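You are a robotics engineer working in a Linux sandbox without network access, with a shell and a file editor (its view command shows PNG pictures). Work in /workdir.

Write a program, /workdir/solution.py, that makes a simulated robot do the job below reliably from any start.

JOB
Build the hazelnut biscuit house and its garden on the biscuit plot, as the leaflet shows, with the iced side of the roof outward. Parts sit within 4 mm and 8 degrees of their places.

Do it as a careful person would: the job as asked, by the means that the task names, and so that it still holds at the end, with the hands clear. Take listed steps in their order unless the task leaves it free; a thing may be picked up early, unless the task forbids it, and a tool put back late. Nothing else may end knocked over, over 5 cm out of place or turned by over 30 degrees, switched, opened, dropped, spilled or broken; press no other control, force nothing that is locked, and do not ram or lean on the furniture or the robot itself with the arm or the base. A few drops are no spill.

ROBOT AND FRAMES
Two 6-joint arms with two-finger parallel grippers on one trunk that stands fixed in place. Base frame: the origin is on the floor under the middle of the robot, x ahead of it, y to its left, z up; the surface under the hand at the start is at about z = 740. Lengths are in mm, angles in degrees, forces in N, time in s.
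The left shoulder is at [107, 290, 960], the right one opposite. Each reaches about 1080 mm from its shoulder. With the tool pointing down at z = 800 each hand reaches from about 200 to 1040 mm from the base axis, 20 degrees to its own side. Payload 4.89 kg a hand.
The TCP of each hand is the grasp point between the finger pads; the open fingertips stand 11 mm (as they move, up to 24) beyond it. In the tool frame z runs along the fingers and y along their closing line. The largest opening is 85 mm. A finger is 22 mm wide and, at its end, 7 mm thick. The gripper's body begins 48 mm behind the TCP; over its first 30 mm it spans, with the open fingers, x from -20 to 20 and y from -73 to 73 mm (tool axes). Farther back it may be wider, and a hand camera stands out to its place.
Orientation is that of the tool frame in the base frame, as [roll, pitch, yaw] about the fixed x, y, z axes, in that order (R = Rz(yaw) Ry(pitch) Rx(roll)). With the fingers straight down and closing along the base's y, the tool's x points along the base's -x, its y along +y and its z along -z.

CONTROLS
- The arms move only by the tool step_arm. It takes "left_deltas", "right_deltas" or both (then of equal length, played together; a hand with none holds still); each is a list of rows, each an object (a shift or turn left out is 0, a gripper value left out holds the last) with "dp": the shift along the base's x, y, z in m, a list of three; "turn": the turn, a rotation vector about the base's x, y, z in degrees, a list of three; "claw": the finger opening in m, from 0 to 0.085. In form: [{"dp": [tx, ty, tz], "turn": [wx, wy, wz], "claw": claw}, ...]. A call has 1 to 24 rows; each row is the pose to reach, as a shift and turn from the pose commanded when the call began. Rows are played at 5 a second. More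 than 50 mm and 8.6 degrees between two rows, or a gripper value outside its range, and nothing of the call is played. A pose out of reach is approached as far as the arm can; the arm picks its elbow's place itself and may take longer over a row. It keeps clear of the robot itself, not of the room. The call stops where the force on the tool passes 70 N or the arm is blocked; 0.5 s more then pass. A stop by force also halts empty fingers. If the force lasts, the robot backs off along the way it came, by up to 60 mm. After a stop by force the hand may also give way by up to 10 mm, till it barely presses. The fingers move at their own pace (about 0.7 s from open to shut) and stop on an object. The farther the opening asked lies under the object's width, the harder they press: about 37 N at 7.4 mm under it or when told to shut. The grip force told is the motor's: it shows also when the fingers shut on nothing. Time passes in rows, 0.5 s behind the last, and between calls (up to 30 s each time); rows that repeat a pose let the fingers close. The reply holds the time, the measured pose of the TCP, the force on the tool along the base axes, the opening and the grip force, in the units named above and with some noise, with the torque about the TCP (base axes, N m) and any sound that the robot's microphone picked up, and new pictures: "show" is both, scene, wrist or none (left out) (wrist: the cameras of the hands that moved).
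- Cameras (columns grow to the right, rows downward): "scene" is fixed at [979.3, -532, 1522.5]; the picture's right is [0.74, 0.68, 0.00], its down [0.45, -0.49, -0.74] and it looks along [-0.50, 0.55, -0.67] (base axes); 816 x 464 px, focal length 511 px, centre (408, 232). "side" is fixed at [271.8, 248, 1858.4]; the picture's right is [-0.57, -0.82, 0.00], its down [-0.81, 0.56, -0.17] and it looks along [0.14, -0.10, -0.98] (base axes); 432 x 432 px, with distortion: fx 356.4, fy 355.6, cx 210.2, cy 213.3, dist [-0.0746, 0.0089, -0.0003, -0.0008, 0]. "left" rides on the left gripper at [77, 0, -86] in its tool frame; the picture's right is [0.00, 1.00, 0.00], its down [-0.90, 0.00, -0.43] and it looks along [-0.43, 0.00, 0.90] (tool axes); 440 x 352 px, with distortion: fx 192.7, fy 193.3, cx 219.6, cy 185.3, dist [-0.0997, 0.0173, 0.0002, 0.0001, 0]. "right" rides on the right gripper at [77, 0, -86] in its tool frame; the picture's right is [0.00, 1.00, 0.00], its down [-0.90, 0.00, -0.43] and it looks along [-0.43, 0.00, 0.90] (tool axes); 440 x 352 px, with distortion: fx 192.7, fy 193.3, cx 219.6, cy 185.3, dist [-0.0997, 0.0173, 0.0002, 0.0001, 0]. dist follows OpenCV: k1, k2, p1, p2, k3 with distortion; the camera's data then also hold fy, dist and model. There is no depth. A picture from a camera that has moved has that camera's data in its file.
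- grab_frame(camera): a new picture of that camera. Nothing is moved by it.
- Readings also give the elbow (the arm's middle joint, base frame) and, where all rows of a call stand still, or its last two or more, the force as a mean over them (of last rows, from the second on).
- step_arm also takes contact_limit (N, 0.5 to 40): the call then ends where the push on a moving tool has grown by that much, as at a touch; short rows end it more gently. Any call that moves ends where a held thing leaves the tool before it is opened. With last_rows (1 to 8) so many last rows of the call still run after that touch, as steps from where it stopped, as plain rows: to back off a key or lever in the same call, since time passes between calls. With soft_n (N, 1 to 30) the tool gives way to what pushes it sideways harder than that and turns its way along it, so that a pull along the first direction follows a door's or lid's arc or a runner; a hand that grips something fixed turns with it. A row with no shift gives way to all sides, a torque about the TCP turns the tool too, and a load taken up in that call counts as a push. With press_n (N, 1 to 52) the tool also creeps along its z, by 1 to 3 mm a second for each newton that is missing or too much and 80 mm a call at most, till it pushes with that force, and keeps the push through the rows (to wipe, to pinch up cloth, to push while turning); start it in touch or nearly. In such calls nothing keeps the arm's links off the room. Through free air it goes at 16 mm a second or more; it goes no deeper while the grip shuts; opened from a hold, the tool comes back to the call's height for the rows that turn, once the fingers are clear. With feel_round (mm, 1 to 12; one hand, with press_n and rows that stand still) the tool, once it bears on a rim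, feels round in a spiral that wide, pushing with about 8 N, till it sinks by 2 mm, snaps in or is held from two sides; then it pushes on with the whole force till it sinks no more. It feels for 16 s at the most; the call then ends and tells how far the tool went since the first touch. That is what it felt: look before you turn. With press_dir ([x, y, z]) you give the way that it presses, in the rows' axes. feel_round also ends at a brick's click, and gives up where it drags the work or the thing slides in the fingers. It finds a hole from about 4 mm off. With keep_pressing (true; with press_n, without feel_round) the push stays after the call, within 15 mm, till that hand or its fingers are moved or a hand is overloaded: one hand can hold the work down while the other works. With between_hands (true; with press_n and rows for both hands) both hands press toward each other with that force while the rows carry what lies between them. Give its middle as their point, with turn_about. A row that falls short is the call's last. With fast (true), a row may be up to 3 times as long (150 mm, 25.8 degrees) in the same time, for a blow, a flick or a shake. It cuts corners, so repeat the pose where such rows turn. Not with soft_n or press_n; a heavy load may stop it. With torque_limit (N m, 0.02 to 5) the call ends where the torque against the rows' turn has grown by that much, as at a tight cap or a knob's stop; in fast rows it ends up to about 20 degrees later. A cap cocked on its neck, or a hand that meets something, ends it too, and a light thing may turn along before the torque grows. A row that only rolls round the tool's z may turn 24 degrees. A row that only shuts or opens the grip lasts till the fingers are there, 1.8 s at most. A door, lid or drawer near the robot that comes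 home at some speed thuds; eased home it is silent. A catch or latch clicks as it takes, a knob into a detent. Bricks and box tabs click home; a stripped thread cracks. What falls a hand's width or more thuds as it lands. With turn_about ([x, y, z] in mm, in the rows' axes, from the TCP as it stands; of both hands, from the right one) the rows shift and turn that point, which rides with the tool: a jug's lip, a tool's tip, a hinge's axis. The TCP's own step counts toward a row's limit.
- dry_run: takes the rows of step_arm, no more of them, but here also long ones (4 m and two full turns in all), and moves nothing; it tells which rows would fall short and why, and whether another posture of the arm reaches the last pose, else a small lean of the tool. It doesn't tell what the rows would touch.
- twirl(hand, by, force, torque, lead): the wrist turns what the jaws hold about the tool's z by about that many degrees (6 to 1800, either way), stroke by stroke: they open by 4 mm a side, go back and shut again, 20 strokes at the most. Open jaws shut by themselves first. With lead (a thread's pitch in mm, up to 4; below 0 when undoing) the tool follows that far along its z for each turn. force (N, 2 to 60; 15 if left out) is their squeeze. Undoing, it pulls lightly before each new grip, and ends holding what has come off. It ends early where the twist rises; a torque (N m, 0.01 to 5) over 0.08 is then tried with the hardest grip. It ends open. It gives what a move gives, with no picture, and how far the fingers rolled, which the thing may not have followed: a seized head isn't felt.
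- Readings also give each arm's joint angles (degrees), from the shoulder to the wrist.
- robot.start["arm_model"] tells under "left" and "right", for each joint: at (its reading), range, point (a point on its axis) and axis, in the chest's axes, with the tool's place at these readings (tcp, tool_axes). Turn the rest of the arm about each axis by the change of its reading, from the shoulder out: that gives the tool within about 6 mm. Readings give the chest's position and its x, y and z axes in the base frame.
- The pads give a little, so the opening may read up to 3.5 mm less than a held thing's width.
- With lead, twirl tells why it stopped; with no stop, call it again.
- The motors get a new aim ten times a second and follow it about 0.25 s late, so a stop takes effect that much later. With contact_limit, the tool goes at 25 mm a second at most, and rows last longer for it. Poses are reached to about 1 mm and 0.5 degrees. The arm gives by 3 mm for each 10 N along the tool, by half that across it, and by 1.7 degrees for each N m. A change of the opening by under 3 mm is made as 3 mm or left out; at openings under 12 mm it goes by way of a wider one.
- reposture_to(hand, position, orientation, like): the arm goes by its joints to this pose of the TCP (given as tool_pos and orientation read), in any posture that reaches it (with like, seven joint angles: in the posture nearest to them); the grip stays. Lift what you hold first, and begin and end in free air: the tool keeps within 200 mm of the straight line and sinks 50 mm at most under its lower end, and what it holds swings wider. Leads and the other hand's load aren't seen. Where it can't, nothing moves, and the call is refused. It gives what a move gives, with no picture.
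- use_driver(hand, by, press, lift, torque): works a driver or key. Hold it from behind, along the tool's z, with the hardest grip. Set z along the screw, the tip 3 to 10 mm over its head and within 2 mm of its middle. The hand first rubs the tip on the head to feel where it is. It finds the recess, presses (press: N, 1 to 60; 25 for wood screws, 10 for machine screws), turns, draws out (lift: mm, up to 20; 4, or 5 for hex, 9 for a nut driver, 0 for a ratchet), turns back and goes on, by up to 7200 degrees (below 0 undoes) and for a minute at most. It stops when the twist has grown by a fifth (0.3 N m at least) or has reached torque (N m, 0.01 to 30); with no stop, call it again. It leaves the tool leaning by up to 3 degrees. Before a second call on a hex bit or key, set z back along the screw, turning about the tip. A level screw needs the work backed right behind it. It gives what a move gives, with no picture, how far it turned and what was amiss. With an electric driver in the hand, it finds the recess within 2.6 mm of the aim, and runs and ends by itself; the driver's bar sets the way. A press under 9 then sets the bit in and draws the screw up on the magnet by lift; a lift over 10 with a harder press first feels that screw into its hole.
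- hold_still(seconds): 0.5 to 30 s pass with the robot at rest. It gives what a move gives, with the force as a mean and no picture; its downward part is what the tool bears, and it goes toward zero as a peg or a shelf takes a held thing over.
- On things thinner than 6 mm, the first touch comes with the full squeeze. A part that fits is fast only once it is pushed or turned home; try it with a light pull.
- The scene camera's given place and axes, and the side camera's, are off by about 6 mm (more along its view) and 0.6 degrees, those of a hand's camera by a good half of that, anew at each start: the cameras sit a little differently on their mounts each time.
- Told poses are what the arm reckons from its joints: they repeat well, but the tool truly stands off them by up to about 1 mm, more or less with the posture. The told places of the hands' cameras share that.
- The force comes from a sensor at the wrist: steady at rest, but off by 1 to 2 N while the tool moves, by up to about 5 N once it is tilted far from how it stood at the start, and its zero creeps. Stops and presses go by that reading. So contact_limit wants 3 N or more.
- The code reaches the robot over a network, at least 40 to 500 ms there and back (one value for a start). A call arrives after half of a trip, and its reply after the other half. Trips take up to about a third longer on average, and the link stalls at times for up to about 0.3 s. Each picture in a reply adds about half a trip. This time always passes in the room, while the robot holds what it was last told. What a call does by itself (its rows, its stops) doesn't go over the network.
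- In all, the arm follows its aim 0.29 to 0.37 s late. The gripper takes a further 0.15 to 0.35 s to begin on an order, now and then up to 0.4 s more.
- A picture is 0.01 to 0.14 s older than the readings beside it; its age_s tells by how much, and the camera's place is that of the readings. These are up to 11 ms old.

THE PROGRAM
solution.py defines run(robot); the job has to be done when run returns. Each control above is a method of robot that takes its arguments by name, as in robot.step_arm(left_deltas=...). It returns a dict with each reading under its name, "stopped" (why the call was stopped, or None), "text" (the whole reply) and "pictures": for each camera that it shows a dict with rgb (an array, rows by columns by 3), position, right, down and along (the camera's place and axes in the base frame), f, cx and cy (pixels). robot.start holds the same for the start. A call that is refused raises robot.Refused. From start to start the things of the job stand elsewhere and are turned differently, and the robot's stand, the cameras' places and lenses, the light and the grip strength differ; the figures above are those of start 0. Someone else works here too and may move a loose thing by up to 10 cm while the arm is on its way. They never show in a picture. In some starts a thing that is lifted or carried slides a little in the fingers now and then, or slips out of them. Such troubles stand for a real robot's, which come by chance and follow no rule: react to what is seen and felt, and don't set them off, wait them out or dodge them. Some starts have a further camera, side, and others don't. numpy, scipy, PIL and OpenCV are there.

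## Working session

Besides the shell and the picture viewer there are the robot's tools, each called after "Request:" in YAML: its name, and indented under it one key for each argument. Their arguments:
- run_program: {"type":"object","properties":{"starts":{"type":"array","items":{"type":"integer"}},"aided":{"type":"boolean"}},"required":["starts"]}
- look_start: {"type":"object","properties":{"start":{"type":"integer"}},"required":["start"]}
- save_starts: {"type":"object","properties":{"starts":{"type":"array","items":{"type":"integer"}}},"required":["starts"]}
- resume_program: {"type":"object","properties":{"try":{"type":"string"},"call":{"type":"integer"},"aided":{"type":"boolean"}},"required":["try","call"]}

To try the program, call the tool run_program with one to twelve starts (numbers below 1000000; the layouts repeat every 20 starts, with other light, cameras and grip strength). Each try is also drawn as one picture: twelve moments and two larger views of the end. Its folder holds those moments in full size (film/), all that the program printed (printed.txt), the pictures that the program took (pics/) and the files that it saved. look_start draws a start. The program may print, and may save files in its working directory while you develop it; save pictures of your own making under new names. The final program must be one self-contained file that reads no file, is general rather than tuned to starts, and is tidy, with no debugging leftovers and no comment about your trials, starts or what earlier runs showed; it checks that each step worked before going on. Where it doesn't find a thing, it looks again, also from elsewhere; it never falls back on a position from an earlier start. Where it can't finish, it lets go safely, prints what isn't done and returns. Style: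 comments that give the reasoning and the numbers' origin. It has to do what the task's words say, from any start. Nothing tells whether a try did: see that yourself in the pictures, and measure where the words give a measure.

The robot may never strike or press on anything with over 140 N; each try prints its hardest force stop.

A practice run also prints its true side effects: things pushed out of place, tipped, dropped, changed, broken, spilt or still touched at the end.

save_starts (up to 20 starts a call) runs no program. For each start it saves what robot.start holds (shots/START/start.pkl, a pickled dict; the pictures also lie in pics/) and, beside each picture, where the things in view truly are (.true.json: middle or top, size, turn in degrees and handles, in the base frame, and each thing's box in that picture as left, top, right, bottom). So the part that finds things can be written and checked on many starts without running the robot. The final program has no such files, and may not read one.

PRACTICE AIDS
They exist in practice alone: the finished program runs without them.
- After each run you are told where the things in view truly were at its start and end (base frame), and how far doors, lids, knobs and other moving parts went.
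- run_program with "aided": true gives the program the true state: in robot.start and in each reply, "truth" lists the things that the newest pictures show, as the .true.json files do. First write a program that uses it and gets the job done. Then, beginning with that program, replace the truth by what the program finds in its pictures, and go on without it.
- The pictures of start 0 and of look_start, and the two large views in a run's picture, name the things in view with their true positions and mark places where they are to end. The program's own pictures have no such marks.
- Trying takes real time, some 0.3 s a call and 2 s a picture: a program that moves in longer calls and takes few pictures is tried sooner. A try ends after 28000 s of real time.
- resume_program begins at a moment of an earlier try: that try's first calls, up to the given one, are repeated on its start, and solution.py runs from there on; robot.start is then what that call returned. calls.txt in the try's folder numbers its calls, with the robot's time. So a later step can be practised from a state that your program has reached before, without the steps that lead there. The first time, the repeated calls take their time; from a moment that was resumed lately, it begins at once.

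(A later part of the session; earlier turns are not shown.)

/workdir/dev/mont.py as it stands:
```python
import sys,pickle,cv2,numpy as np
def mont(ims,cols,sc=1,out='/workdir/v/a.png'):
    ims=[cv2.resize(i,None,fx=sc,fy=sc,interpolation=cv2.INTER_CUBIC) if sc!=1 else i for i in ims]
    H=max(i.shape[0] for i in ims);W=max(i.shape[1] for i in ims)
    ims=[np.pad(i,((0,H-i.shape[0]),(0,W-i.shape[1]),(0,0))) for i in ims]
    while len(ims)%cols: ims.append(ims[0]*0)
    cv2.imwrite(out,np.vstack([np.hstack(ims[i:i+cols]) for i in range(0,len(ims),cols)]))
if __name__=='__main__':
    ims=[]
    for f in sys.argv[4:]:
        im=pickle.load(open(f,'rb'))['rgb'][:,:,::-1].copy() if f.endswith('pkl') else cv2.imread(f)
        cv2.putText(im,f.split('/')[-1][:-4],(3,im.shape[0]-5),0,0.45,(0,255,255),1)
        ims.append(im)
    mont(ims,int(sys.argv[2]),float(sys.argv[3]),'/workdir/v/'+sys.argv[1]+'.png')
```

```bash
cd /workdir/dev; cat lg.sh; cat dv.py; ls /workdir/runs 2>/dev/null | tail -3; ls /workdir | head -30
```

```text
#!/bin/bash
# lg.sh run from to : compact log between two robot times
awk -v a=$2 -v b=${3:-99999} '$1+0>=a && $1+0<=b && $1 ~ /^[0-9.]+$/' /workdir/runs/$1/log.txt | sed -E "s/\[ +/[/g; s/ +/ /g; s#/along/follow##; s#/follow##; s/\{'contact_limit': ([0-9.]+)\}/L\1/; s/'//g; s/dp \[[^]]*\] //; s/stopped in row ([0-9]+) \([a-z ]*\): the force on the tool changed.*/TOUCH \1/" | { [ -n "$F" ] && cat || grep -v " fit "; } | cut -c1-${W:-190}
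import sys,glob,pickle,json,time
import numpy as np, cv2
np.set_printoptions(precision=2,suppress=True,linewidth=170)
_src=''.join(open(f).read() for f in sorted(glob.glob('/workdir/dev/parts/*.py')))
exec(compile(_src,'/workdir/dev/all.py','exec'))
open('/workdir/dev/all.py','w').write(_src)
sys.path.insert(0,'/workdir/dev')
from mont import mont
def L(f): return pickle.load(open(f if f.startswith('/') else '/workdir/runs/'+f+'.pkl','rb'))
def toolpose(r,h): return frame(r[h+'_tool_pos'],Rotation.from_euler('xyz',r[h+'_orientation'],degrees=True).as_matrix())
def oldview(f,mounts=None):
    p=L(f); r=p['reading']
    h=min(('left','right'),key=lambda h:np.linalg.norm(carry(toolpose(r,h),[77,0,-86])-p['position']))
    v=View(p,np.eye(4) if mounts is None else mounts[h],[(toolpose(r,h),r[h+'_gripper_width'])]); v.hand=h; v.reading=r; v.truth=p.get('truth')
    return v
def canvas(v,sc=3,mask=False):
    im=np.clip(v.rgb,0,255).astype(np.uint8)[:,:,::-1].copy()
    if mask: im[v.clear<.5,0]=140
    return cv2.resize(im,None,fx=sc,fy=sc,interpolation=cv2.INTER_CUBIC)
def dots(im,uv,sc=3,col=(255,0,0),r=1):
    for u in uv:
        if abs(u).max()<2000: cv2.circle(im,tuple(int(x) for x in np.round(((u+.5)*sc-.5)*16)),r*16,col,-1,cv2.LINE_AA,4)
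def wire(im,v,b,others=(),sc=3,col=(255,0,0)):
    P=carry(b.pose,b.shape.points); o=v.pose[:3,3]; d=P-o; n=np.linalg.norm(d,axis=1)
    dep,_=first_hits([b]+[x for x in others if x is not b],o,d/n[:,None])
    dots(im,v.project(P[dep>n-2]),sc,col)
def rect(v,T,ur,vr,S=5,g=10):
    a,b=np.meshgrid(np.arange(ur[0],ur[1],1/S),np.arange(vr[1],vr[0],-1/S))
    m=v.project(carry(T,np.stack([a,b,0*a],-1))).astype(np.float32)
    im=cv2.remap(np.clip(v.rgb,0,255).astype(np.uint8)[:,:,::-1],m,None,cv2.INTER_LANCZOS4)
    if g:
        ov=im.copy()
        for x in range(int(np.ceil(ur[0]/g))*g,ur[1],g): cv2.line(ov,(int((x-ur[0])*S),0),(int((x-ur[0])*S),im.shape[0]),(255,0,0),1)
        for y in range(int(np.ceil(vr[0]/g))*g,vr[1],g): cv2.line(ov,(0,int((vr[1]-y)*S)),(im.shape[1],int((vr[1]-y)*S)),(255,0,0),1)
        im=cv2.addWeighted(im,.7,ov,.3,0)
        for x in range(int(np.ceil(ur[0]/(2*g)))*2*g,ur[1],2*g): cv2.putText(im,str(x),(int((x-ur[0])*S)+2,12),0,.4,(0,0,255))
        for y in range(int(np.ceil(vr[0]/(2*g)))*2*g,vr[1],2*g): cv2.putText(im,str(y),(2,int((vr[1]-y)*S)-2),0,.4,(0,0,255))
    return im
def truthframes(truth):
    g=lambda n:sorted([np.array(t['centre']) for t in truth if t['name']==n],key=lambda c:c[0])
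    w=g('biscuit wall')[0];gw=g('window gable')[0]
    ya=np.degrees(np.arctan2(gw[1]-w[1],gw[0]-w[0])); ca=(w+gw)/2
    cr=g('fir tree crown'); po=g('gate post')
    cc=(cr[0]+cr[1])/2
    d=cc-po[0]; yb=np.degrees(np.arctan2(d[1],d[0])-np.arctan2(-80,255))
    pl=[t for t in truth if t['name']=='biscuit plot'][0]
    return shift(*pl['centre'][:2],760)@turn(z=pl['yaw']),shift(ca[0],ca[1],748)@turn(z=ya),shift(cc[0],cc[1],748)@turn(z=yb)@shift(-127.5)
def truthof(s): return json.load(open(glob.glob(f'/workdir/shots/{s%20}/pics/*scene.true.json')[0]))['things']
def rackparts(A,B):
    S=lambda x,y,z: shift(x,y,z)@turn(z=-90)
    a=[('wall',S(-127.5,0,9)),('wall',S(-76.5,0,9)),('roof',S(-25.5,0,48.5)),('roof',S(25.5,0,48.5)),('doorway gable',S(76.5,0,0)),('window gable',S(127.5,0,0)),('chimney',S(97,-102,9))]
    b=[('roll',shift(-127.5,-32,16)@turn(90)),('door',S(-76.5,-35,9)),('post',S(-127.5,80,9)),('post',S(-76.5,80,9))]+[(k,S(x,y,z)) for k,x,z in (('fence',-25.5,9),('fence',25.5,9),('foot',76.5,9),('crown',127.5,0)) for y in (-50,50)]
    return [part(k,A@T) for k,T in a],[part(k,B@T) for k,T in b]
def pixrays(v,step=1):
    H,W=v.rgb.shape[:2]; uv=grid(np.arange(0,H,step),np.arange(0,W,step))[:,::-1]
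    K=np.array([[v.focal[0],0,v.middle[0]],[0,v.focal[1],v.middle[1]],[0,0,1]])
    n=cv2.undistortPointsIter(np.ascontiguousarray(uv).reshape(-1,1,2),K,v.distortion,None,None,(3,30,1e-9)).reshape(-1,2)
    return unit(np.c_[n,np.ones(len(n))])@v.pose[:3,:3].T,(len(range(0,H,step)),len(range(0,W,step)))
class Ev:
    """recorded pictures of a run with the builder's state"""
    def __init__(s,run):
        d=pickle.load(open(glob.glob(f'/workdir/runs/{run}/events.pkl')[0],'rb')); s.ev=d['events']; s.start=d['start']
    def view(s,i,mount=None):
        e=s.ev[i]; p=dict(e['picture']); p['rgb']=cv2.imdecode(np.frombuffer(p['rgb'],np.uint8),1); h=e['cam']; r=e['readings']
        if h not in('left','right'): return View(p)
        k=int(h=='left')
        v=View(p,e['state']['mounts'][k] if mount is None else mount,[(toolpose(r,h),r[h+'_gripper_width'])],e['state']['tints'][k]); v.tool=toolpose(r,h); v.hand=h
        ld=e['state']['loads'][k]; v.load=ld and part(ld[0],v.tool@ld[1]); v.truth=e['truth']; v.e=e
        return v
    def scene(s,i):
        st=s.ev[i]['state']; sc=Scene(); sc.plot=st['plot']; sc.racks=list(st['racks'])
        sc.built={[x for x in STEPS if x.name==k][0]:v for k,v in st['built'].items()}
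        sc.packed=[[part(*x) for x in p] for p in st['packed']]; sc.loose=[Body(x[0],SHAPES[x[0].replace('junk ','')],x[1]) for x in st['loose']]; sc.lost=[part(*x) for x in st.get('lost',[])]
        return sc
    def draw(s,i,sc=2,wires=True,mask=False):
        v=s.view(i); im=canvas(v,sc,mask); bs=s.scene(i).bodies()+([v.load] if getattr(v,'load',None) else [])
        if wires:
            for b in bs:
                if b.kind not in('rack','board'): wire(im,v,b,bs,sc,(255,0,0))
        cv2.putText(im,f"{i} {s.ev[i]['step']} {s.ev[i]['by'][-3:-1]}",(5,18),0,.55,(0,0,255),2)
        return im
def sheet(ims,cols,name):
    h=max(i.shape[0] for i in ims); w=max(i.shape[1] for i in ims); rows=(len(ims)+cols-1)//cols
    out=np.zeros((rows*h,cols*w,3),np.uint8)
    for k,i in enumerate(ims): out[k//cols*h:k//cols*h+i.shape[0],k%cols*w:k%cols*w+i.shape[1]]=i
    cv2.imwrite(f'/workdir/v/{name}.png',out)
def put(h,pose,w):
    j=np.zeros(7); j[h.real]=h.solve(pose)
    h.readings.update({h.side+'_tool_pos':pose[:3,3],h.side+'_orientation':Rotation.from_matrix(pose[:3,:3]).as_euler('xyz',degrees=True),h.side+'_gripper_width':w,h.side+'_joint angles':j})
class Fake:
    def __init__(s,start): s.start=start
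    def dry_run(s,**k): return {'text':'ok'}
    class Refused(Exception): pass
def builder(E,i):
    b=Builder(Fake(E.start)); b.scene=E.scene(i); b.hands[0].readings.update(E.ev[i]['readings']); st=E.ev[i]['state']
    for h,m,t,l in zip(b.hands,st['mounts'],st['tints'],st['loads']): h.mount=m; h.tint=t; h.load=l and part(*l)
    b.hands[1].rest_at(np.clip(b.scene.boards()[:,1].max()+65,390,430))
    return b
def crops(views,body,known,sc=3,half=None,wires=True):
    ims=[]
    for v in views:
        im=canvas(v,sc)
        if wires:
            for p in pieces([body]): wire(im,v,p,known,sc)
        h=half or int(sc*(body.shape.radius+12)*v.focal[0]/np.linalg.norm(body.centre-v.pose[:3,3]))
        c=((v.project(body.centre)+.5)*sc); 
        ims.append(cv2.resize(cv2.getRectSubPix(im,(2*h,2*h),(float(c[0]),float(c[1]))),(250,250),interpolation=cv2.INTER_AREA))
    return ims
_EV={}
def case(a):
    """builder at the moment after a find; the found part is loose"""
    r,i=a.split(':'); i=int(i); r=r.replace('s','_start')
    if r not in _EV: _EV.clear(); _EV[r]=retint(Ev(r))
    E=_EV[r]; b=builder(E,min(i+1,len(E.ev)-1)); sc=b.scene
    body=([x for x in sc.lost+sc.loose if 'junk' not in x.kind] or sc.loose)[-1]
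    if body in sc.lost: sc.lost.remove(body); sc.loose.append(body)
    body.kind=body.kind.replace('junk ','')
    body.pose=settled(settled(body,sc.among(sc.bodies([body]))),sc.among(sc.bodies([body]))).pose
    for h in b.hands: put(h,h.rest,85); h.load=None
    step=[s for s in STEPS if s.name==E.ev[i]['step']][0]
    return E,b,body,step.after(sc.built)
def retint(E):
    """sets the tints in an older recording"""
    if np.any(E.ev[-1]['state']['tints']): return E
    T=[]
    for h in ('right','left'):
        js=[j for j,e in enumerate(E.ev[:20]) if 'calibrate' in e['by'] and e['cam']==h]
        T.append(colour_cast([E.view(j) for j in js],E.scene(min(20,len(E.ev)-1)).bodies()))
    for e in E.ev: e['state']['tints']=T
    return E
049_start532
049_start533
049_start538
__pycache__
dev
pics
runs
shots
solution.py
start0
v
```

```bash
cd /workdir/dev; cat parts/75_look.py
```

```text
# ----------------------------------------------------------------------------- looking

class Eyes(Arms):
    """Takes pictures and brings the scene up to date with them."""

    def views(self, hand, poses, claw=None):
        """Pictures from those of the poses that the hand can take, each raised if need be."""
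        self.park(self.other(hand))
        obstacles, views = self.scene.obstacles(), []
        for pose in poses:
            for raised in (moved(pose, (0, 0, lift)) for lift in (0, 15, 30, 50, 80)):
                if self.usable(hand, raised, claw or hand.opening, obstacles, 12):
                    way = self.way(hand, raised, claw)
                    if way is not None and self.passable(hand, paced(way, 200)):
                        hand.along(way, 200, claw)
                        views.append(hand.view())
                        break
        return views

    def look_about(self, target, distance, lean, bearing=0):
        """Pictures of a place from above and from four sides, by the hand that has more of them in reach."""
        obstacles, poses = self.scene.obstacles(), {hand: [] for hand in self.hands}
        for hand, spin in itertools.product(self.hands, [(0, 0)] + arc(0, 0, lean, bearing + np.arange(0, 360, 90))):
            options = (viewpoint(target, distance + more, heading, share * np.array(spin))
                       for share, more in ((1, 0), (1, 60), (0.6, 30)) for heading in (0, -50, 50, -100, 100))
            poses[hand] += itertools.islice(
                (pose for pose in options if self.usable(hand, pose, 85, obstacles, 19) and hand.strain(pose) < 4), 1)
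        hand = max(self.hands, key=lambda hand: len(poses[hand]) + hand.sign * target[1] / 1000)
        return self.views(hand, poses[hand], 85)

    def close_views(self, hand, tool, claw):
        """Pictures from either side of a tool pose, and from further spots till there are two."""
        side = 1 if carry(inverse(tool), hand.pose[:3, 3])[1] > 0 else -1
        views = []
        for x, y, z in ((-35, 45, -60), (-35, -45, -60), (-35, 0, -70), (-35, 90, -80), (-35, -90, -80), (0, 0, -120)):
            if len(views) < 2:
                views += self.views(hand, [tool @ shift(x, side * y, z)], claw)
        return views

    def survey(self):
        """Finds the plot and the racks, first in the start's pictures, then in others from high up."""
        scene = self.scene
        views = [hand.view(self.robot.start["pictures"][hand.side]) for hand in self.hands]
        for ahead, bearing in ((520, 0), (680, 35), (None, -35)):
            scene.plot, _ = locate(views, [Body("plot", BISCUIT, np.eye(4))], plot_pattern(), PLOT_TOP)
            scene.racks = [locate(views, parts, parts_pattern(parts), RACK_FLOOR)[0] for parts in scene.packed]
            # The parked left arm then keeps its distance from the wall.
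            self.hands[1].rest_at(np.clip(scene.boards()[:, 1].max() + 65, PARKING - 40, PARKING))
            try:
                for index in (1, 0):
                    self.calibrate(self.hands[index])
                    self.survey_rack(index, bearing)
                return
            except Trouble as trouble:
                if ahead is None:
                    raise
                print(f"Looking again: {trouble}.")
            views = [view for hand in self.hands for view in self.views(
                hand, stance_poses([(ahead, hand.sign * y, TABLE + 350, 0, 0, 0) for y in (70, 330)]), 85)]

    def calibrate(self, hand):
        """Finds how the camera sits on a hand, from views of the plot at several headings and leans."""
        scene = self.scene
        poses = [viewpoint(scene.plot[:3, 3], *pose) for pose in (
            (270, -90, (0, 0)), (260, -45, (-20, 0)), (260, 0, (0, -20)), (210, 0, (0, 0)),
            (260, 45, (20, 0)), (270, 90, (0, 0)))]
        views = self.views(hand, poses)
        plot = scene.ground()[:1]
        fit = Fit(views, plot, scene.bodies(plot), scene.plot)
        # A hand's camera is told to within some 4 mm and 0.4 degrees.
        fit.refine((9, 9, 0, 0, 0, 5), (8, 5, 3, 2, 1.5), mount=(4, 4, 4, 0.6, 0.6, 0.6))
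        if len(views) < 3 or fit.support < 0.7:
            raise Trouble("the plot is not clearly seen")
        hand.mount = hand.mount @ nudge(fit.step[6:])
        scene.plot = levelled(fit.pose, PLOT_TOP)
        hand.tint = hand.tint + colour_cast(views, scene.bodies())

    def fit_rack(self, views, index):
        """The fit of all parts in a rack; its wood is too like the table's to go by."""
        scene = self.scene
        stock = scene.stock(index)
        fit = Fit(views, stock, scene.bodies(stock), scene.racks[index])
        return fit.search(span(12, 2), span(12, 2), [0], [0], [0], span(3, 1)).refine((3, 3, 1.5, 0, 0, 1))

    def survey_rack(self, index, bearing):
        """Measures a rack with the hand on its side, and sees which way the roof panels face."""
        scene = self.scene
        rack = scene.racks[index]
        across = (turn(z=bearing) @ rack)[:2, 1]
        views = self.views(self.hands[index], [viewpoint(carry(rack, (0, 0, 40)), 250, 0, lean * across)
                                               for lean in (-26, 26)])
        fit = self.fit_rack(views, index) if views else None
        if fit is None or fit.support < 0.35:
            raise Trouble("a rack is not clearly seen")
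        scene.racks[index] = levelled(fit.change() @ rack, RACK_FLOOR)
        for entry, roof in zip(scene.packed[index], scene.stock(index)):
            if roof.kind == "roof" and icing(views, roof, scene.bodies([roof])) < 0:
                entry.pose = entry.pose @ turn(z=180)

    def rack_has_moved(self, index):
        """Seeks a rack round its place, since someone may have shifted it."""
        scene, old = self.scene, self.scene.racks[index]
        views = self.look_about(old[:3, 3], 300, 25)
        pattern = parts_pattern(scene.packed[index])
        if not views or not pattern:
            return False
        before = self.fit_rack(views, index)
        scene.racks[index], _ = locate(views, scene.packed[index], pattern, RACK_FLOOR, old)
        after = self.fit_rack(views, index)
        if after.support > max(before.support + 0.15, 0.5):
            new = levelled(after.change() @ scene.racks[index], RACK_FLOOR)
        else:
            new = levelled(before.change() @ old, RACK_FLOOR) if before.support > 0.5 else old
        scene.racks[index] = new if np.linalg.norm(np.hstack(between(old, new))) > 3 else old
        return scene.racks[index] is new and new is not old

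    def sight_plot(self, views, screens=()):
        """Takes the plot's pose as these views have it, since the arms' reckonings differ by a millimetre or two.

        False if they should show a good length of its edges and do not.
        """
        scene = self.scene
        plot = scene.ground()[:1]
        fit = Fit(views, plot, scene.bodies(plot) + list(screens), scene.plot)
        fit.refine((3, 3, 1, 0.15, 0.15, 1), (5, 3, 2, 1.5))
        if fit.seen > 40 and fit.support >= 0.5:
            scene.plot = levelled(fit.pose, PLOT_TOP)
        return fit.seen <= 40 or fit.support >= 0.5

    def seek_plot(self):
        """Seeks the plot round its place, since someone may have shifted it."""
        scene = self.scene
        for distance, bearing in ((300, 0), (370, 45)):
            old, views = scene.plot, self.look_about(scene.plot[:3, 3], distance, 22, bearing)
            if self.sight_plot(views):
                return
            scene.plot, _ = locate(views, [Body("plot", BISCUIT, np.eye(4))], plot_pattern(), PLOT_TOP, old)
            if self.sight_plot(views):
                return
            scene.plot = old
        raise Trouble("the plot is not found")

    def fit_spare(self, views, body):
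        """The fit of a spare part near the pose that it is believed to have."""
        others = self.scene.bodies([body])
        if body in self.scene.loose:                # at most it has been nudged along the table
            fit = Fit(views, [body], others, frame(body.centre))
            return fit.search(span(6, 1), span(6, 1), [0], [0], [0], span(6, 3)).refine((3, 3, 0.7, 0.5, 0.5, 3))
        if body.kind == "roll":
            fit = Fit(views, [body], others)
            return fit.search(span(4, 1), span(4, 1), span(6, 2), [0], [0], [0]).refine((1.5, 1.5, 3, 1, 1, 0))
        fit = Fit(views, [body], others, body.pose @ shift(z=np.min(body.shape.points[:, 2])))
        if body.kind in RODS:
            return fit.search(span(5, 1), span(5, 1), [0], [0], [0], [0]).refine((2, 2, 1, 1, 1, 1))
        # A panel stands upright between its rails or leans on one of them.
        fit.search(span(6, 1), span(4, 1), [0], [-16, -13, -10, 0, 10, 13, 16], [0], [0])
        return fit.refine((3, 2, 1, 3 if fit.step[3] else 0.5, 0.5, 0.7))

    def fit_held(self, views, hand):
        """The fit of a part in a hand; it may have slid along the pads and swung about the line between them."""
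        load, *gripper = hand.bodies()
        others, fits = self.scene.bodies() + gripper, []
        pinch = hand.pose @ shift(z=fingertip(hand.opening) - min(hand.depth / 2, 12))
        for swing in span(45, 15):
            fit = Fit(views, [load.at(pinch @ turn(y=swing) @ inverse(pinch) @ load.pose)], others, pinch)
            fit.search(span(14, 2), span(1.5, 1.5), span(14, 2), [0], span(7.5, 2.5), [0])
            fits.append(fit.refine((3, 1.5, 3, 2, 4, 2), (4, 3, 2, 1.5)))
        return max(fits, key=worth)

    def review(self, views, newest=None):
        """Counts those built parts as lost that the views do not show at their places."""
        scene = self.scene
        for step, body in zip(list(scene.built), scene.house()):
            fit = Fit(views, [body], scene.bodies([body]))
            if step is newest:                      # it may have stuck on its way in
                out = step.way_out @ step.place[:3, :3] * (step.entry + 1.5)
                fit.search(*(np.linspace(0, far, int(abs(far) / 1.5) + 1) for far in out), [0], [0], [0])
            if body.kind == "roll" and newest in (step, None):      # nothing but its ends tells of a shift lengthwise
                fit.search([0], [0], span(15, 1.5), [0], [0], [0])
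            fit.refine((2, 2, 2, 2, 2, 0 if body.kind in ("post", "roll") else 2))
            seated = sits(body.at(fit.pose), body.pose)
            support = fit.support * (filling(fit) > 0.15)       # the bare ridge has its edges where the roll's would be
            if step is newest:
                amiss = fit.seen < 15 or support < 0.45 or not seated
            elif newest is None:                    # views from all round measure every part well
                least = 0.45 if fit.seen > 45 else 0.25
                amiss = fit.seen > 12 and (support < least or (support > 0.6 and not seated))
            else:                                   # a glimpse edge on tells nothing
                amiss = fit.seen > 15 + body.shape.radius and support < 0.25
            if amiss or (body.kind == "roof" and icing(views, body, scene.bodies([body]), 0.45) < -0.05):
                print(f"The {step.name} is not seen at its place.")
                del scene.built[step]
                scene.lost.append(body)

    def find(self, body, rounds):
        """Searches for a lost part round its last place, and at later rounds further off."""
        scene = self.scene
        places = [body.centre[:2]] + [body.centre[:2] + offset for offset in ring(0, 0, 230, 6)] * (rounds > 0)
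        for place in places:
            views = self.look_about((*place, PLOT_TOP), 270, 30, 45 * rounds)
            if len(views) < 3:
                continue
            self.sight_plot(views)
            hints = [body] + scene.haunts(body.kind)
            fit = search(views, body.kind, scene.among(scene.bodies()), place, 170, hints)
            if credence(fit) < 0.3:
                continue
            seen = body.at(fit.pose)
            scene.lost.append(seen)                 # so that the hand keeps clear of it while it looks closer
            try:
                views += self.look_about(seen.centre, 180, 35, 45 * rounds + 45)
            finally:
                scene.lost.remove(seen)
            fit = search(views, body.kind, scene.among(scene.bodies()), seen.centre, 100, hints + [seen])
            if credence(fit) > (0.6 if body.kind == "chimney" else 0.5) and fit.seen > 60:     # only edges tell of it
                return self.accept(views, body, body.at(fit.pose))
        raise Trouble(f"the {body.kind} is not found")

    def accept(self, views, lost, seen):
        """Takes a part that has been found into the scene: as built if it sits at a place of its kind."""
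        scene = self.scene
        if seen.kind == "roof" and icing(views, seen, scene.bodies()) < 0:
            seen = seen.at(seen.pose @ turn(z=180))
        scene.lost.remove(lost)
        for step in STEPS:
            if step.kind == seen.kind and step not in scene.built and sits(seen, scene.plot @ step.place):
                scene.built[step] = step.place
                return
        scene.loose.append(settled(seen, scene.among(scene.bodies())))

    def lookout(self, hand):
        """The other hand's way to a pose from which it sees the held part well, or None."""
        watcher, load = self.other(hand), hand.held
        obstacles, screens = self.scene.obstacles(), self.scene.bodies() + hand.bodies()[1:]
        points = carry(load.pose, thinned(load.shape.points, 60))
        options = []
        for distance, lean, bearing in itertools.product((210, 270, 330), (30, 44, 58), ring(0, 0, 1, 18)):
            lean = lean * np.array(bearing)
            eye = carry(viewpoint(load.centre, distance, 0, lean), CAMERA[:3, 3])
            sight = points - eye
            seen = np.mean(first_hits(screens, eye, unit(sight))[0] > np.linalg.norm(sight, axis=1) - 1)
            facing = abs(unit(load.centre - eye) @ load.pose[:3, 1])
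            options.append((seen * facing * (250 / distance) ** 0.5, distance, lean))
        for _, distance, lean in sorted(options, key=lambda option: -option[0]):
            for heading in (0, -45, 45, -90, 90):
                pose = viewpoint(load.centre, distance, heading, lean)
                if self.usable(watcher, pose, 85, obstacles, 19) and self.elbow_room(watcher, pose) > 60:
                    way = self.way(watcher, pose, room=45)
                    if way is not None:
                        return way
        return None

    def watch(self, hand):
        """Measures with the other hand's camera how a panel has slid and turned between the pads."""
        scene, watcher = self.scene, self.other(hand)
        if watcher.parked:
            way = self.lookout(hand)
            if way is None:
                return False
            watcher.along(way, 250)
        view, plot = watcher.view(), scene.ground()[:1]
        # The two arms disagree by a millimetre or so; the plot is the mark that they share.
        fit = Fit([view], plot, scene.bodies(plot) + hand.bodies())
        fit.refine((0,) * 6, (5, 3, 2, 1.5), mount=(1.5, 1.5, 1.5, 0.2, 0.2, 0.2))
        view.mount = view.mount @ nudge(fit.step[6:])
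        load, *gripper = hand.bodies()
        fit = Fit([view], [load], scene.bodies() + gripper, hand.pose @ shift(z=SHUT_TIP - 12))
        fit.search(span(8, 2), [0], np.arange(-12, hand.depth, 1.5), [0], span(24, 3), [0])
        fit.refine((2, 0.3, 3, 0.3, 3, 0.3))
        if fit.support < 0.6 or fit.seen < 20:
            return False
        hand.load.pose = inverse(hand.pose) @ fit.pose
        return True
```

```bash
cd /workdir/dev; F=1 W=200 ./lg.sh 049_start523 0 130; cat /workdir/runs/049_start523/printed.txt | head -30; ls /workdir/runs/049_start523
```

```text
 0.0 #3 r along/follow 14 -> [349.8 -429.5 1100.2] [180. 0. 180.] F [-0.1 0.3 0.7] w 85.3 0.1 
 11.1 #5 l along/follow 15 -> [514.4 -109. 941.8] [-179.9 -0.3 90. ] F [0.4 0. 0.4] w 85.3 0.0 
 15.0 #6 picture 0 left survey/calibrate/views/view
 15.0 #8 l along/follow 11 -> [545.1 -37. 931.7] [-165.5 14.3 137. ] F [-0.9 -0.3 0.5] w 85.3 0.1 
 18.3 #9 picture 1 left survey/calibrate/views/view
 18.3 #11 l along/follow 12 -> [496.5 -67.4 935.8] [-179.9 20. 179.9] F [0.3 0.3 -0.3] w 85.3 0.0 
 21.8 #12 picture 2 left survey/calibrate/views/view
 21.8 #14 l along/follow 5 -> [563.4 -67. 882.3] [179.9 -0.3 179.9] F [0.3 -0.3 0.4] w 85.3 0.0 
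 23.9 #15 picture 3 left survey/calibrate/views/view
 23.9 #17 l along/follow 11 -> [545. -97.5 932. ] [165.5 14.3 -136.6] F [0.3 0.4 -0.7] w 85.3 0.1 
 27.1 #18 picture 4 left survey/calibrate/views/view
 27.1 #20 l along/follow 11 -> [514.5 -25.7 941.6] [-179.9 0. -90.1] F [0.2 0.1 0. ] w 85.3 0.1 
 30.5 #21 picture 5 left survey/calibrate/views/view
 30.5 fit [run, survey, calibrate] plot 1 step [0.71 0.03 0. 0. 0. 0.26] [4.01 0.74 1.9 -0.24 0.14 0.17] sup 1.00 seen 1647
 30.5 #23 l along/follow 17 -> [464.9 228.2 952.9] [179.8 26.1 -179.9] F [-0.1 -0.3 -0.2] w 85.3 0.2 
 35.5 #24 picture 6 left survey/survey_rack/views/view
 35.5 #26 l along/follow 9 -> [605.8 228.6 913.8] [-179.9 -26. 179.7] F [-0.2 0.4 0.1] w 85.3 0.0 
 38.4 #27 picture 7 left survey/survey_rack/views/view
 38.4 fit [survey, survey_rack, fit_rack] roll 14 step [1.86 5.94 0.11 0. 0. -0.31] sup 0.82 seen 503
 38.4 #28 l along/follow 12 -> [351.1 403.2 1100.1] [-179.9 -0.1 179.8] F [0.5 -0.2 0.1] w 85.3 0.0 
 42.4 #30 r along/follow 14 -> [514.5 -109.6 941.3] [-180. 0.1 90.1] F [-0.8 -0.5 0. ] w 85.3 0.0 
 46.2 #31 picture 8 right survey/calibrate/views/view
 46.2 #33 r along/follow 11 -> [545.4 -38.8 932.7] [-165.7 14.1 136.4] F [0.5 0.5 -0.4] w 85.3 0.1 
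 49.4 #34 picture 9 right survey/calibrate/views/view
 49.4 #36 r along/follow 12 -> [496.2 -67.9 935.5] [-179.7 20. -179.8] F [1. -0.1 0.4] w 85.3 0.1 
 53.0 #37 picture 10 right survey/calibrate/views/view
 53.0 #39 r along/follow 5 -> [563.4 -68. 882.9] [179.7 -0.1 -179.9] F [-0.4 -0.6 0.8] w 85.3 0.0 
 55.0 #40 picture 11 right survey/calibrate/views/view
 55.0 #42 r along/follow 11 -> [545.2 -97.8 931.2] [165.8 14. -136.9] F [0.2 -2.1 0.7] w 85.3 0.1 
 58.3 #43 picture 12 right survey/calibrate/views/view
 58.3 #45 r along/follow 11 -> [514.5 -26.2 941.8] [179.8 0.3 -89.9] F [-0.9 -0.5 -0.3] w 85.3 0.1 
 61.6 #46 picture 13 right survey/calibrate/views/view
 61.6 fit [run, survey, calibrate] plot 1 step [-0.01 1.2 0. 0. 0. -0.1 ] [0.74 1.01 -2.94 -0.36 -0.14 -0.33] sup 1.00 seen 1593
 61.6 #48 r along/follow 17 -> [604.2 -384.4 914.2] [-176.2 -26. 179. ] F [-0.2 1. -0.2] w 85.3 0.0 
 66.8 #49 picture 14 right survey/survey_rack/views/view
 66.8 #51 r along/follow 9 -> [464.1 -401.6 952.9] [176.4 25.9 179.3] F [-0.3 -0.4 -1.2] w 85.3 0.2 
 69.6 #52 picture 15 right survey/survey_rack/views/view
 69.6 fit [survey, survey_rack, fit_rack] wall 7 step [-2.38 -0.23 -1.01 0. 0. 0.26] sup 0.45 seen 649
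 69.6 icing 0.14944812362030904
 69.6 icing 0.24240754347293658
 69.6 ===== left wall
 69.6 #54 r along/follow 17 -> [582.7 -415.5 869.7] [179.9 -0.3 97.7] F [-0.4 0.2 -0.2] w 21.3 0.1 
 79.3 #55 picture 16 right seize/close_views/views/view
 79.3 #57 r along/follow 5 -> [672.3 -404. 868.9] [-179.8 0.1 97.8] F [-0.5 -1. 0.7] w 21.3 0.0 
 81.4 #58 picture 17 right seize/close_views/views/view
 81.4 fit [pick, seize, fit_spare] wall 1 step [1.78 2.97 0.01 9.79 -0.01 -0.23] sup 0.18 seen 183
 81.4 #60 r along/follow 13 -> [534.8 -391.8 960. ] [179.9 0.2 179.7] F [-0.5 -0.2 0.1] w 85.3 0.1 
 85.8 #61 picture 18 right rack_has_moved/look_about/views/view
 85.8 #63 r along/follow 6 -> [534.5 -481.8 939.7] [155.1 0. 179.8] F [-0.5 -2.4 -0.1] w 85.3 0.0 
 88.1 #64 picture 19 right rack_has_moved/look_about/views/view
 88.1 #66 r along/follow 7 -> [619.7 -390.8 923. ] [-180. -25.2 -179.7] F [-0.7 0.1 0.2] w 85.3 0.1 
 90.6 #67 picture 20 right rack_has_moved/look_about/views/view
 90.6 #69 r along/follow 7 -> [534.6 -303.3 940. ] [-155.2 0. 179.7] F [0.4 1.6 0.1] w 85.3 0.0 
 93.2 #70 picture 21 right rack_has_moved/look_about/views/view
 93.2 #72 r along/follow 7 -> [442.1 -391.6 955.6] [-179.9 25.2 -179.7] F [0.1 -0.2 -0.5] w 85.3 0.0 
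 95.6 #73 picture 22 right rack_has_moved/look_about/views/view
 95.6 fit [seize, rack_has_moved, fit_rack] wall 7 step [0.05 0.01 -1.2 0. 0. 0.04] sup 0.41 seen 1611
 95.6 fit [seize, rack_has_moved, fit_rack] wall 7 step [0.09 0.01 -1.2 0. 0. 0.02] sup 0.41 seen 1613
 95.6 !!!!! TROUBLE the wall is not where it was
 95.6 NOTE Left wall: the wall is not where it was.
 95.6 #75 r along/follow 9 -> [422.7 -391.5 1036.2] [-179.8 25.1 -179.7] F [0.1 -0.7 -0.7] w 85.3 0.0 
 103.0 #77 r along/follow 9 -> [665.1 -375.1 941.6] [179.9 -0.2 179.9] F [-0.2 0. 0.5] w 85.3 0.1 
 106.4 #78 picture 23 right find/look_about/views/view
 106.4 #80 r along/follow 7 -> [664.9 -466.1 917.6] [149.8 0.2 179.9] F [-1. -1.4 0. ] w 85.3 0.1 
 108.9 #81 picture 24 right find/look_about/views/view
 108.9 #83 r along/follow 7 -> [723.9 -374.1 949.4] [-179.7 -17.7 -179.8] F [-0.6 -0.3 0.3] w 85.3 0.1 
 111.5 #84 picture 25 right find/look_about/views/view
 111.5 #86 r along/follow 7 -> [664.4 -284.7 917.4] [-150.4 -0.1 179.8] F [1.2 1.8 -0.8] w 85.3 0.0 
 114.0 #87 picture 26 right find/look_about/views/view
 114.0 #89 r along/follow 8 -> [568.9 -375.3 938. ] [-179.7 30. -179.9] F [0.5 -0.2 -0.4] w 85.3 0.1 
 116.8 #90 picture 27 right find/look_about/views/view
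 116.8 fit [work, find, sight_plot] plot 1 step [-0.4 -0.38 -0.13 -0.01 0.04 0.02] sup 0.99 seen 331
 116.8 fit [find, search, match] wall 1 step [0.14 -0.93 -2.33 -6.13 0.29 -0.17] sup 0.27 seen 317
 116.8 fit [find, search, match] wall 1 step [0.36 -2.61 2.32 2.61 -1.45 -1.59] sup 0.18 seen 299
 116.8 fit [find, search, match] wall 1 step [-0.81 -2.11 -5.25 -6.12 -0.75 4.43] sup 0.26 seen 316
 116.8 fit [find, search, match] wall 1 step [-3.66 2.56 0.56 -2.61 6.82 -4.26] sup 0.33 seen 327
 116.8 fit [find, search, match] wall 1 step [0.15 -0.51 0.78 6.14 -0.88 0.07] sup 0.27 seen 340
 116.8 fit [find, search, match] wall 1 step [-3.44 -1.98 -1.25 -5.44 -5.63 3.71] sup 0.27 seen 270
 116.8 fit [find, search, match] wall 1 step [0.3 -0.19 4.27 3.05 -1.43 0.38] sup 0.22 seen 315
 116.8 fit [find, search, match] wall 1 step [0.3 -0.19 4.27 3.05 -1.43 0.38] sup 0.22 seen 315
 116.8 fit [find, search, match] wall 1 step [0.64 1.52 5.02 0.55 1.62 -0.91] sup 0.27 seen 224
 116.8 fit [find, search, match] wall 1 step [-0.39 0.47 0.24 0.53 0.49 -0.31] sup 0.33 seen 334
 116.8 fit [find, search, match] wall 1 step [-2.93 0.9 -0.64 0.4 -0.93 3.12] sup 0.35 seen 325
 116.8 fit [find, search, match] wall 1 step [2.92 -0.9 -0.65 -0.43 0.95 3.1 ] sup 0.35 seen 325
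 116.8 fit [work, find, search] wall 1 step [3.48 -9.34 0.08 0. 0. -0.14] sup 0.05 seen 240
 116.8 fit [work, find, search] wall 1 step [-6.55 -5.87 -0.01 0. 0. 4.93] sup 0.06 seen 341
 116.8 fit [work, find, search] wall 1 step [-8.98 -9.19 0. 0. 0. 0.33] sup 0.05 seen 403
 116.8 fit [work, find, search] wall 1 step [-9.49 -10.11 0.03 0. 0. 0.15] sup 0.06 seen 418
 116.8 #92 r along/follow 7 -> [675.5 -393. 892.3] [180. 0. 180.] F [-1. 0.3 0.5] w 85.3 0.0 
 125.4 #93 picture 28 right find/look_about/views/view
 125.4 #95 r along/follow 20 -> [646.5 -479.9 857.3] [-150.3 -19.3 74.6] F [-0.4 -1.4 0.8] w 85.3 0.1 
Not done: door, chimney, left fir foot, right fir foot, left fir crown, right fir crown, left side fence, right side fence, left front fence, right front fence, left gate post, right gate post.
given up ['left wall', 'right wall']
calls.txt
events.pkl
film
film.png
log.txt
pics
printed.txt
solution.py
```

```bash
cd /workdir/dev; cat parts/80_build.py
```

```text
# ----------------------------------------------------------------------------- building

# Where to try, across and along the pads, after landing on a rim.  Slots are 1 mm wider than the
# panels and their tabs are chamfered lengthwise; the rods have half a millimetre all round.
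PANEL_PROBES = [(0, 0), (0, 0), (0.7, 0), (-0.7, 0), (0, 1.2), (0, -1.2), (1.4, 0), (-1.4, 0), (0.9, 1.5),
                (-0.9, -1.5), (0.9, -1.5), (-0.9, 1.5), (2.1, 0), (-2.1, 0), (0, 3), (0, -3), (0, 0)]
ROD_PROBES = [(0, 0), (0, 1.1), (0, -1.1), (0.9, 0.55), (-0.9, -0.55), (0.9, -0.55), (-0.9, 0.55), (0, 0),
              *ring(0, 0, 2.0, 10), (0, 0), *ring(0, 0, 3.0, 14)]
# The squeeze that is enough for the hollow wafer rods, and how far under their width the jaws may be asked.
GRIPS = {"roll": (0.75, 1.3), "chimney": (1.9, 1.6)}


class Builder(Planner):
    """Picks and places the parts."""

    def grip(self, hand, kind, grasp):
        """Closes the jaws a little more at each try, till they hold the part lightly.

        Asked a millimetre under a thing's width they give 2 to 5 N.  From about 1.4 mm on they may
        give eight times that, and biscuit dents at 27 N: so only weak jaws are asked for more.
        """
        # The pads end short of the tips, and these are 4 mm farther apart: that tells on a flat part's edges.
        edgewise = grasp.width > RODS.get(kind, 7.0)
        enough, most = GRIPS.get(kind, (3.0, 7.5 if edgewise else 3.5))
        under, last = 1.0, -1.0
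        hand.fingers(grasp.width - 0.65)            # this squares the part up; askew it would count as wider
        while True:
            hand.fingers(min(grasp.open, grasp.width + 7))
            hand.fingers(grasp.width - under)
            if hand.squeeze < last + 0.5:           # the first tries also push the part to the middle
                under += 0.5 if edgewise and hand.squeeze < 0.3 else 0.25
            last = hand.squeeze
            if last > enough or under > most:
                hand.firmness = last
                return last > enough / 2 and hand.opening < grasp.width + 3

    def close_on(self, hand, grasp, body, probes=(0,)):
        """Goes in along a grasp's approach and grips; where a finger lands on something, it tries a little aside."""
        above, tool = hand.pose, body.pose @ grasp.pose
        for aside in probes:
            goal = tool @ shift(y=aside)
            hand.feel((grasp.backed(goal, 9), 20), (goal, 20 if len(probes) == 1 else 10), limit=4)
            if np.linalg.norm((hand.pose - goal)[:3, 3]) < grasp.leeway:
                break
            hand.straight(above, speed=40)
        else:
            raise Trouble(f"the fingers met something on their way to the {body.kind}")
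        if not self.grip(hand, body.kind, grasp):
            hand.fingers(grasp.open)
            hand.straight(above)
            raise Trouble(f"the {body.kind} was not gripped")
        # The pads square the part up; only within their plane does it stay as it stood.
        meant = inverse(grasp.pose)
        by, spin = between(meant, inverse(hand.pose) @ body.pose)
        hand.load, hand.home = part(body.kind, moved(meant, by * (1, 0, 1), spin * (0, 1, 0))), hand.pose

    def seize(self, hold, body):
        """Looks closely at a part in a rack, or at a loose one, then comes down on it and grips it."""
        scene, (_, hand, grasp, tool) = self.scene, hold
        rack, entry = scene.rack_of(body)
        self.failed.append(tool)
        views = self.close_views(hand, tool, grasp.open)
        if not views:
            raise Trouble(f"there is no view of the {body.kind}")
        fit = self.fit_spare(views, body)
        if fit.support < 0.3:
            if entry is not None and self.rack_has_moved(rack):
                raise Trouble("the rack has been moved")
            raise Astray(f"the {body.kind} is not where it was", body)
        seen, obstacles = body.at(fit.pose), scene.among(scene.bodies([body]))
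        if entry is None:
            body.pose = seen.pose = settled(seen, obstacles).pose
        elif body.kind == "roof" and icing(views, seen, obstacles.bodies) < -0.05:
            entry.pose = entry.pose @ turn(z=180)
            raise Trouble("the roof panel faces the other way")
        tool = seen.pose @ grasp.pose
        if obstacles.clearance(tool, grasp.open) < -1:
            why = f"there is no room for the fingers at the {body.kind}"
            raise Trouble(why) if entry is None else Astray(why, body)
        self.travel(hand, grasp.backed(tool, grasp.stand_off(body.kind)), grasp.open)
        self.close_on(hand, grasp, seen, (0, 1, -1, 2, -2, 3.2, -3.2) if entry is None else (0,))
        self.failed.pop()
        scene.take(body)

    def pick(self, hold, body):
        """Grips a part and lifts it: straight up, unless it lies under something."""
        hand, loose = hold.hand, body in self.scene.loose
        self.seize(hold, body)
        rise = max(hand.depth + 13, 30)
        way = self.lifting(hand, rise) if loose else UP * rise
        hand.straight(moved(hand.pose, way), speed=60)
        hand.home = moved(hand.home, way * (1, 1, 0))       # a spot that it can come down on from above

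    def hand_over(self, choice, placings):
        """Passes a held part to the other hand, planning anew if it has swung in the fingers; gives the placing."""
        for _ in range(3):
            _, give, take, placing = choice
            giver, taker, kind = give.hand, take.hand, give.hand.load.kind
            self.bring(giver, give.tool)
            views = self.close_views(taker, take.tool, take.grasp.open)
            fit = self.fit_held(views, giver) if views else None
            if fit is None or credence(fit) < 0.55:
                raise Trouble(f"the {kind} is not clearly seen in the hand")
            giver.load.pose, tool = inverse(giver.pose) @ fit.pose, fit.pose @ take.grasp.pose
            grasp = give.grasp.turned(inverse(give.grasp.pose @ giver.load.pose))
            if np.linalg.norm(between(take.tool, tool)[1]) < 12 and room_beside(grasp, take.grasp) > 1:
                above = take.grasp.backed(tool, take.grasp.stand_off(kind))
                taker.straight(above @ shift(z=-15), above, claw=take.grasp.open)
                self.close_on(taker, take.grasp, giver.held)
                giver.fingers(grasp.open)
                clear = grasp.backed(giver.pose, grasp.stand_off(kind) + 10)
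                giver.straight(clear, clear @ shift(z=-70), speed=80)
                return placing
            self.park(taker)
            choice = self.relay(giver.held, [give._replace(grasp=grasp)], placings)
            if choice is None:
                break
        raise Trouble(f"the {kind} cannot be handed over as it hangs")

    def fetch(self, step):
        """Gets a spare part into a hand so that it can be placed; fallen ones first, as they lie in the way."""
        scene = self.scene
        spares = [body for body in scene.spares() if body.kind == step.kind]
        fallen = sorted((body for body in spares if body in scene.loose), key=lambda body: -body.centre[2])[:1]
        if fallen and step.kind == "roof":
            self.pat(fallen[0], step)
        placings = self.placings(step, fallen)
        self.make_room(part(step.kind, scene.plot @ step.release), 4 if placings else 35, fallen)
        choice = self.direct(fallen or spares, placings)
        if choice is None and fallen:
            body = fallen[0]
            for hand in self.hands:
                self.park(hand)
            passing = self.relay(body, self.rescues(body), placings)
            if passing is not None:
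                self.pick(passing[0], body)
                return self.hand_over(passing, placings)
            self.make_room(body, 30, fallen)
            if scene.ground()[1].distance(body.centre) > 35:        # off the plot it can wait till its like are used
                choice = self.direct([spare for spare in spares if spare is not body], self.placings(step))
            if choice is None:
                self.move_aside(body, placings)
                raise Astray(f"no hold fits on the {body.kind} as it lies", body)
        if choice is None:
            raise Trouble(f"no hold fits on the {step.kind}")
        body, pick, placing = choice
        self.pick(pick, body)
        return placing

    def make_room(self, body, margin, spared):
        """Moves other fallen parts away from a part or a place."""
        scene = self.scene
        for other in scene.loose:
            own = [step for step in STEPS if step.kind == other.kind and step not in scene.built]
            if own and other not in spared and other.distance(carry(body.pose, body.shape.points)).min() < margin:
                self.move_aside(other, self.placings(own[0], [other]))

    def move_aside(self, body, placings):
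        """Lays a loose part down at a better spot, or slides it there; that ends the try, as it has to be seen anew."""
        for hand in self.hands:
            self.park(hand)
        choice = self.clearing(body, self.rescues(body), placings)
        if choice is not None:
            pick, spot = choice
            self.pick(pick, body)
            pick.hand.home = spot
            raise Trouble(f"the {body.kind} has to be laid down at a better spot")
        choice = self.sliding(body, placings)
        if choice is not None:
            self.slide(body, *choice)
            raise Astray(f"the {body.kind} had to be slid to a better spot", body)

    def slide(self, body, hand, tool, by):
        """Presses lightly on a part with the fingertips and draws it along; rubber grips it better than the table."""
        self.travel(hand, tool @ shift(z=-25), TIP_GAP)
        hand.feel((tool @ shift(z=-5), 20), (tool @ shift(z=10), 8), limit=3)
        start, rows = hand.pose, int(np.linalg.norm(by) / 6) + 1
        hand.follow([moved(start, by * k / rows) for k in range(rows + 1)], press_n=4, press_dir=[0, 0, -1])
        body.pose = moved(body.pose, (hand.pose - start)[:3, 3] * (1, 1, 0))
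        hand.straight(moved(hand.pose, UP * 30), speed=60)

    def pat(self, roof, step):
        """Presses a roof panel home if it only sits too high, twice at the most; then it has to be seen anew."""
        choice = self.patting(roof, step)
        if choice is not None and self.failures(choice[1]) < 2:
            hand, tool = choice
            self.failed.append(tool)
            self.park(self.other(hand))
            self.travel(hand, tool @ shift(z=-45), TIP_GAP)
            hand.feel((tool @ shift(z=-25), 20), (tool @ shift(z=3), 5), limit=6)
            hand.straight(tool @ shift(z=-45), speed=60)
            raise Astray("the roof panel had to be pressed home", roof)

    def insert(self, hand, step, target):
        """Lowers the held part into its place; where it lands on a rim, it tries a little to the side."""
        out, shut, guessed, nearly = self.scene.plot[:3, :3] @ step.way_out, hand.opening, 0.0, 0
        # The camera of the other hand can tell how a panel sits in the fingers, but the dark door
        # hardly shows against them.
        watched = step.kind not in RODS and step.kind != "door"

        def left():
            # A roof panel that lands on its pegs gives way by prying the jaws apart, 2.4 mm for each one.
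            pried = 2.4 * max(hand.opening - shut, 0) if step.kind == "roof" else 0
            return (hand.held.pose - target)[:3, 3] @ out + pried

        for a, b in ROD_PROBES if step.kind in RODS else PANEL_PROBES:
            goal = target @ inverse(hand.load.pose)
            if self.scene.obstacles().clearance(goal, shut) < -4:
                raise Trouble(f"the {step.kind} has slid too far in the fingers")
            goal = moved(goal, a * goal[:3, 1] + b * unit(np.cross(goal[:3, 1], out)))
            # Slowly where the rim would be met, since a hard touch pushes the part up between the pads.
            hand.feel((moved(goal, out * (step.entry + 3)), 20), (moved(goal, out * (step.entry - 2.5)), 5),
                      (moved(goal, -out * (1.5 + min(abs(guessed), 3))), 12), limit=3)
            if left() < min(2.0, step.entry / 4) or step.entry == 0:
                return
            if step.kind == "roof":
                hand.straight(moved(hand.pose, out * (step.entry + 4)), speed=40)
                self.watch(hand)
                continue
            measured = watched and self.watch(hand)
            if not measured and left() > step.entry - 2.5:
                # Taken for the rim, the touch tells how far the part has slid.
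                guessed += left() - step.entry
                hand.load.pose = inverse(hand.pose) @ moved(hand.held.pose, out * (step.entry - left()))
            elif 2 < left() < step.entry - 2.5:
                hand.feel((moved(hand.pose, -out * (left() + 1)), 10), limit=8)
                if measured:
                    self.watch(hand)
            # If it stops twice in its slot, just short of home, the look after letting go decides.
            nearly += left() < min(6.5, step.entry - 2.5)
            if left() < 2.5 or nearly > 1:
                return
            hand.straight(moved(hand.pose, out * max(step.entry + 3 - left(), 12)), speed=40)
        raise Trouble(f"the {step.name} does not go in")

    def let_go(self, hand, slack):
        """Opens just a little, lest the fingers push a neighbour, and draws back along them."""
        depth, other = hand.depth, self.other(hand)
        hand.fingers(hand.opening + slack)
        if not other.parked and self.way(other, other.rest, 85) is not None:
            self.park(other)                        # it has been watching from close by
        hand.straight(hand.pose @ shift(z=-depth - 12), speed=40)

    def put_down(self, hand):
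        """Sets a held part down where it was gripped, or under that spot, and counts it as lost."""
        try:
            hand.straight(moved(hand.pose, UP * (hand.depth + 20)), speed=60)
            self.bring(hand, moved(hand.home, UP * 30))
        except Astray:
            raise
        except Trouble as trouble:
            print(f"Setting the {hand.load.kind} down where the hand is: {trouble}.")
        lowest = carry(hand.held.pose, hand.load.shape.points)[:, 2].min()
        hand.feel((moved(hand.pose, UP * (TABLE - lowest)), 15), limit=3)
        self.scene.lost.append(hand.held)
        self.let_go(hand, 7)

    def free_hands(self):
        """After a trouble: takes the empty hands out of the way, the higher one first, and sets down what is held."""
        for hand in sorted(self.hands, key=lambda hand: (hand.load is not None, -hand.pose[2, 3])):
            if hand.load is not None:
                self.put_down(hand)
            if hand.opening < 78:
                hand.fingers(hand.opening + 5)
            self.back_off(hand)
            if not self.other(hand).parked:
                self.park(hand)

    def build(self, step):
        """One step of the leaflet; it counts as done only if the part is then seen at its place."""
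        scene, plan = self.scene, step.after(self.scene.built)
        _, hand, grasp, tool = self.fetch(plan)
        # The symmetric twin of the place that suits this hold, and the part as that twin sees it.
        target = inverse(scene.plot) @ tool @ inverse(grasp.pose)
        hand.load.pose = min((hand.load.pose @ flip for flip in symmetries(hand.load)),
                             key=lambda pose: abs((pose @ grasp.pose)[:3, :3] - np.eye(3)).sum())
        above = scene.plot[:3, :3] @ step.way_out * (plan.entry + max(hand.depth + 5, 16))
        try:
            self.bring(hand, moved(scene.plot @ target @ inverse(hand.load.pose), above))
            in_sight = self.sight_plot([hand.view()], [hand.held])
            if in_sight:
                self.insert(hand, plan, scene.plot @ target)
        except Trouble as trouble:
            self.failed += [tool] * (not isinstance(trouble, Astray))      # a slip is no fault of the hold
            raise
        if not in_sight:
            self.put_down(hand)
            self.seek_plot()
            raise Trouble("the plot was not where it should be")
        tool = hand.pose
        scene.built[step] = step.place
        self.let_go(hand, plan.slack)
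        self.review(self.close_views(hand, tool, grasp.open), step)

    def check(self, bearing):
        """Looks at all that is built from four sides."""
        views = self.look_about(carry(self.scene.plot, (0, 0, 30)), 270, 38, bearing)
        self.sight_plot(views)
        self.review(views)

    def work(self):
        """Does the leaflet's steps in their order; a part that falls is found and picked up again."""
        scene, tries, upset, checked = self.scene, collections.Counter(), False, False

        def attempt(task, most):
            tries[task] += 1
            if tries[task] > most:
                raise Stuck
            return tries[task] - 1

        while True:
            step = scene.step
            try:
                if upset:
                    attempt(("free", step), 60)
                    self.free_hands()
                    upset = False
                if scene.lost:
                    self.find(scene.lost[-1], attempt((scene.lost[-1], tries[step]), 3))
                elif step is not None:
                    fallen = [body for body in scene.loose if body.kind == step.kind]
                    if attempt(step, 24) % 4 == 3 and fallen:
                        raise Astray(f"the {step.kind} may not lie as it was seen", fallen[0])
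                    self.build(step)
                    checked = False
                elif not checked:
                    self.check(45 + 45 * attempt("check", 6))
                    checked = True
                else:
                    return
            except Trouble as trouble:
                print(f"{'Last check' if step is None else step.name.capitalize()}: {trouble}.")
                if isinstance(trouble, Astray):
                    scene.mislay(trouble.body)
                upset = True

    def withdraw(self):
        """Sets down what is still held and takes both hands away."""
        for _ in range(3):
            try:
                if any(hand.load is not None for hand in self.hands):
                    self.free_hands()
                for hand in self.hands:
                    self.park(hand)
                return
            except Trouble as trouble:
                print(f"Withdrawing: {trouble}.")


def run(robot):
    builder = Builder(robot)
    try:
        builder.survey()
        builder.work()
    except Stuck:
        print("Giving up after repeated tries.")
    except Trouble as trouble:
        print(f"Giving up: {trouble}.")
    builder.withdraw()
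    missing = [step.name for step in STEPS if step not in builder.scene.built]
    print("Not done: " + ", ".join(missing) + "." if missing else "The house and its garden are built.")
```

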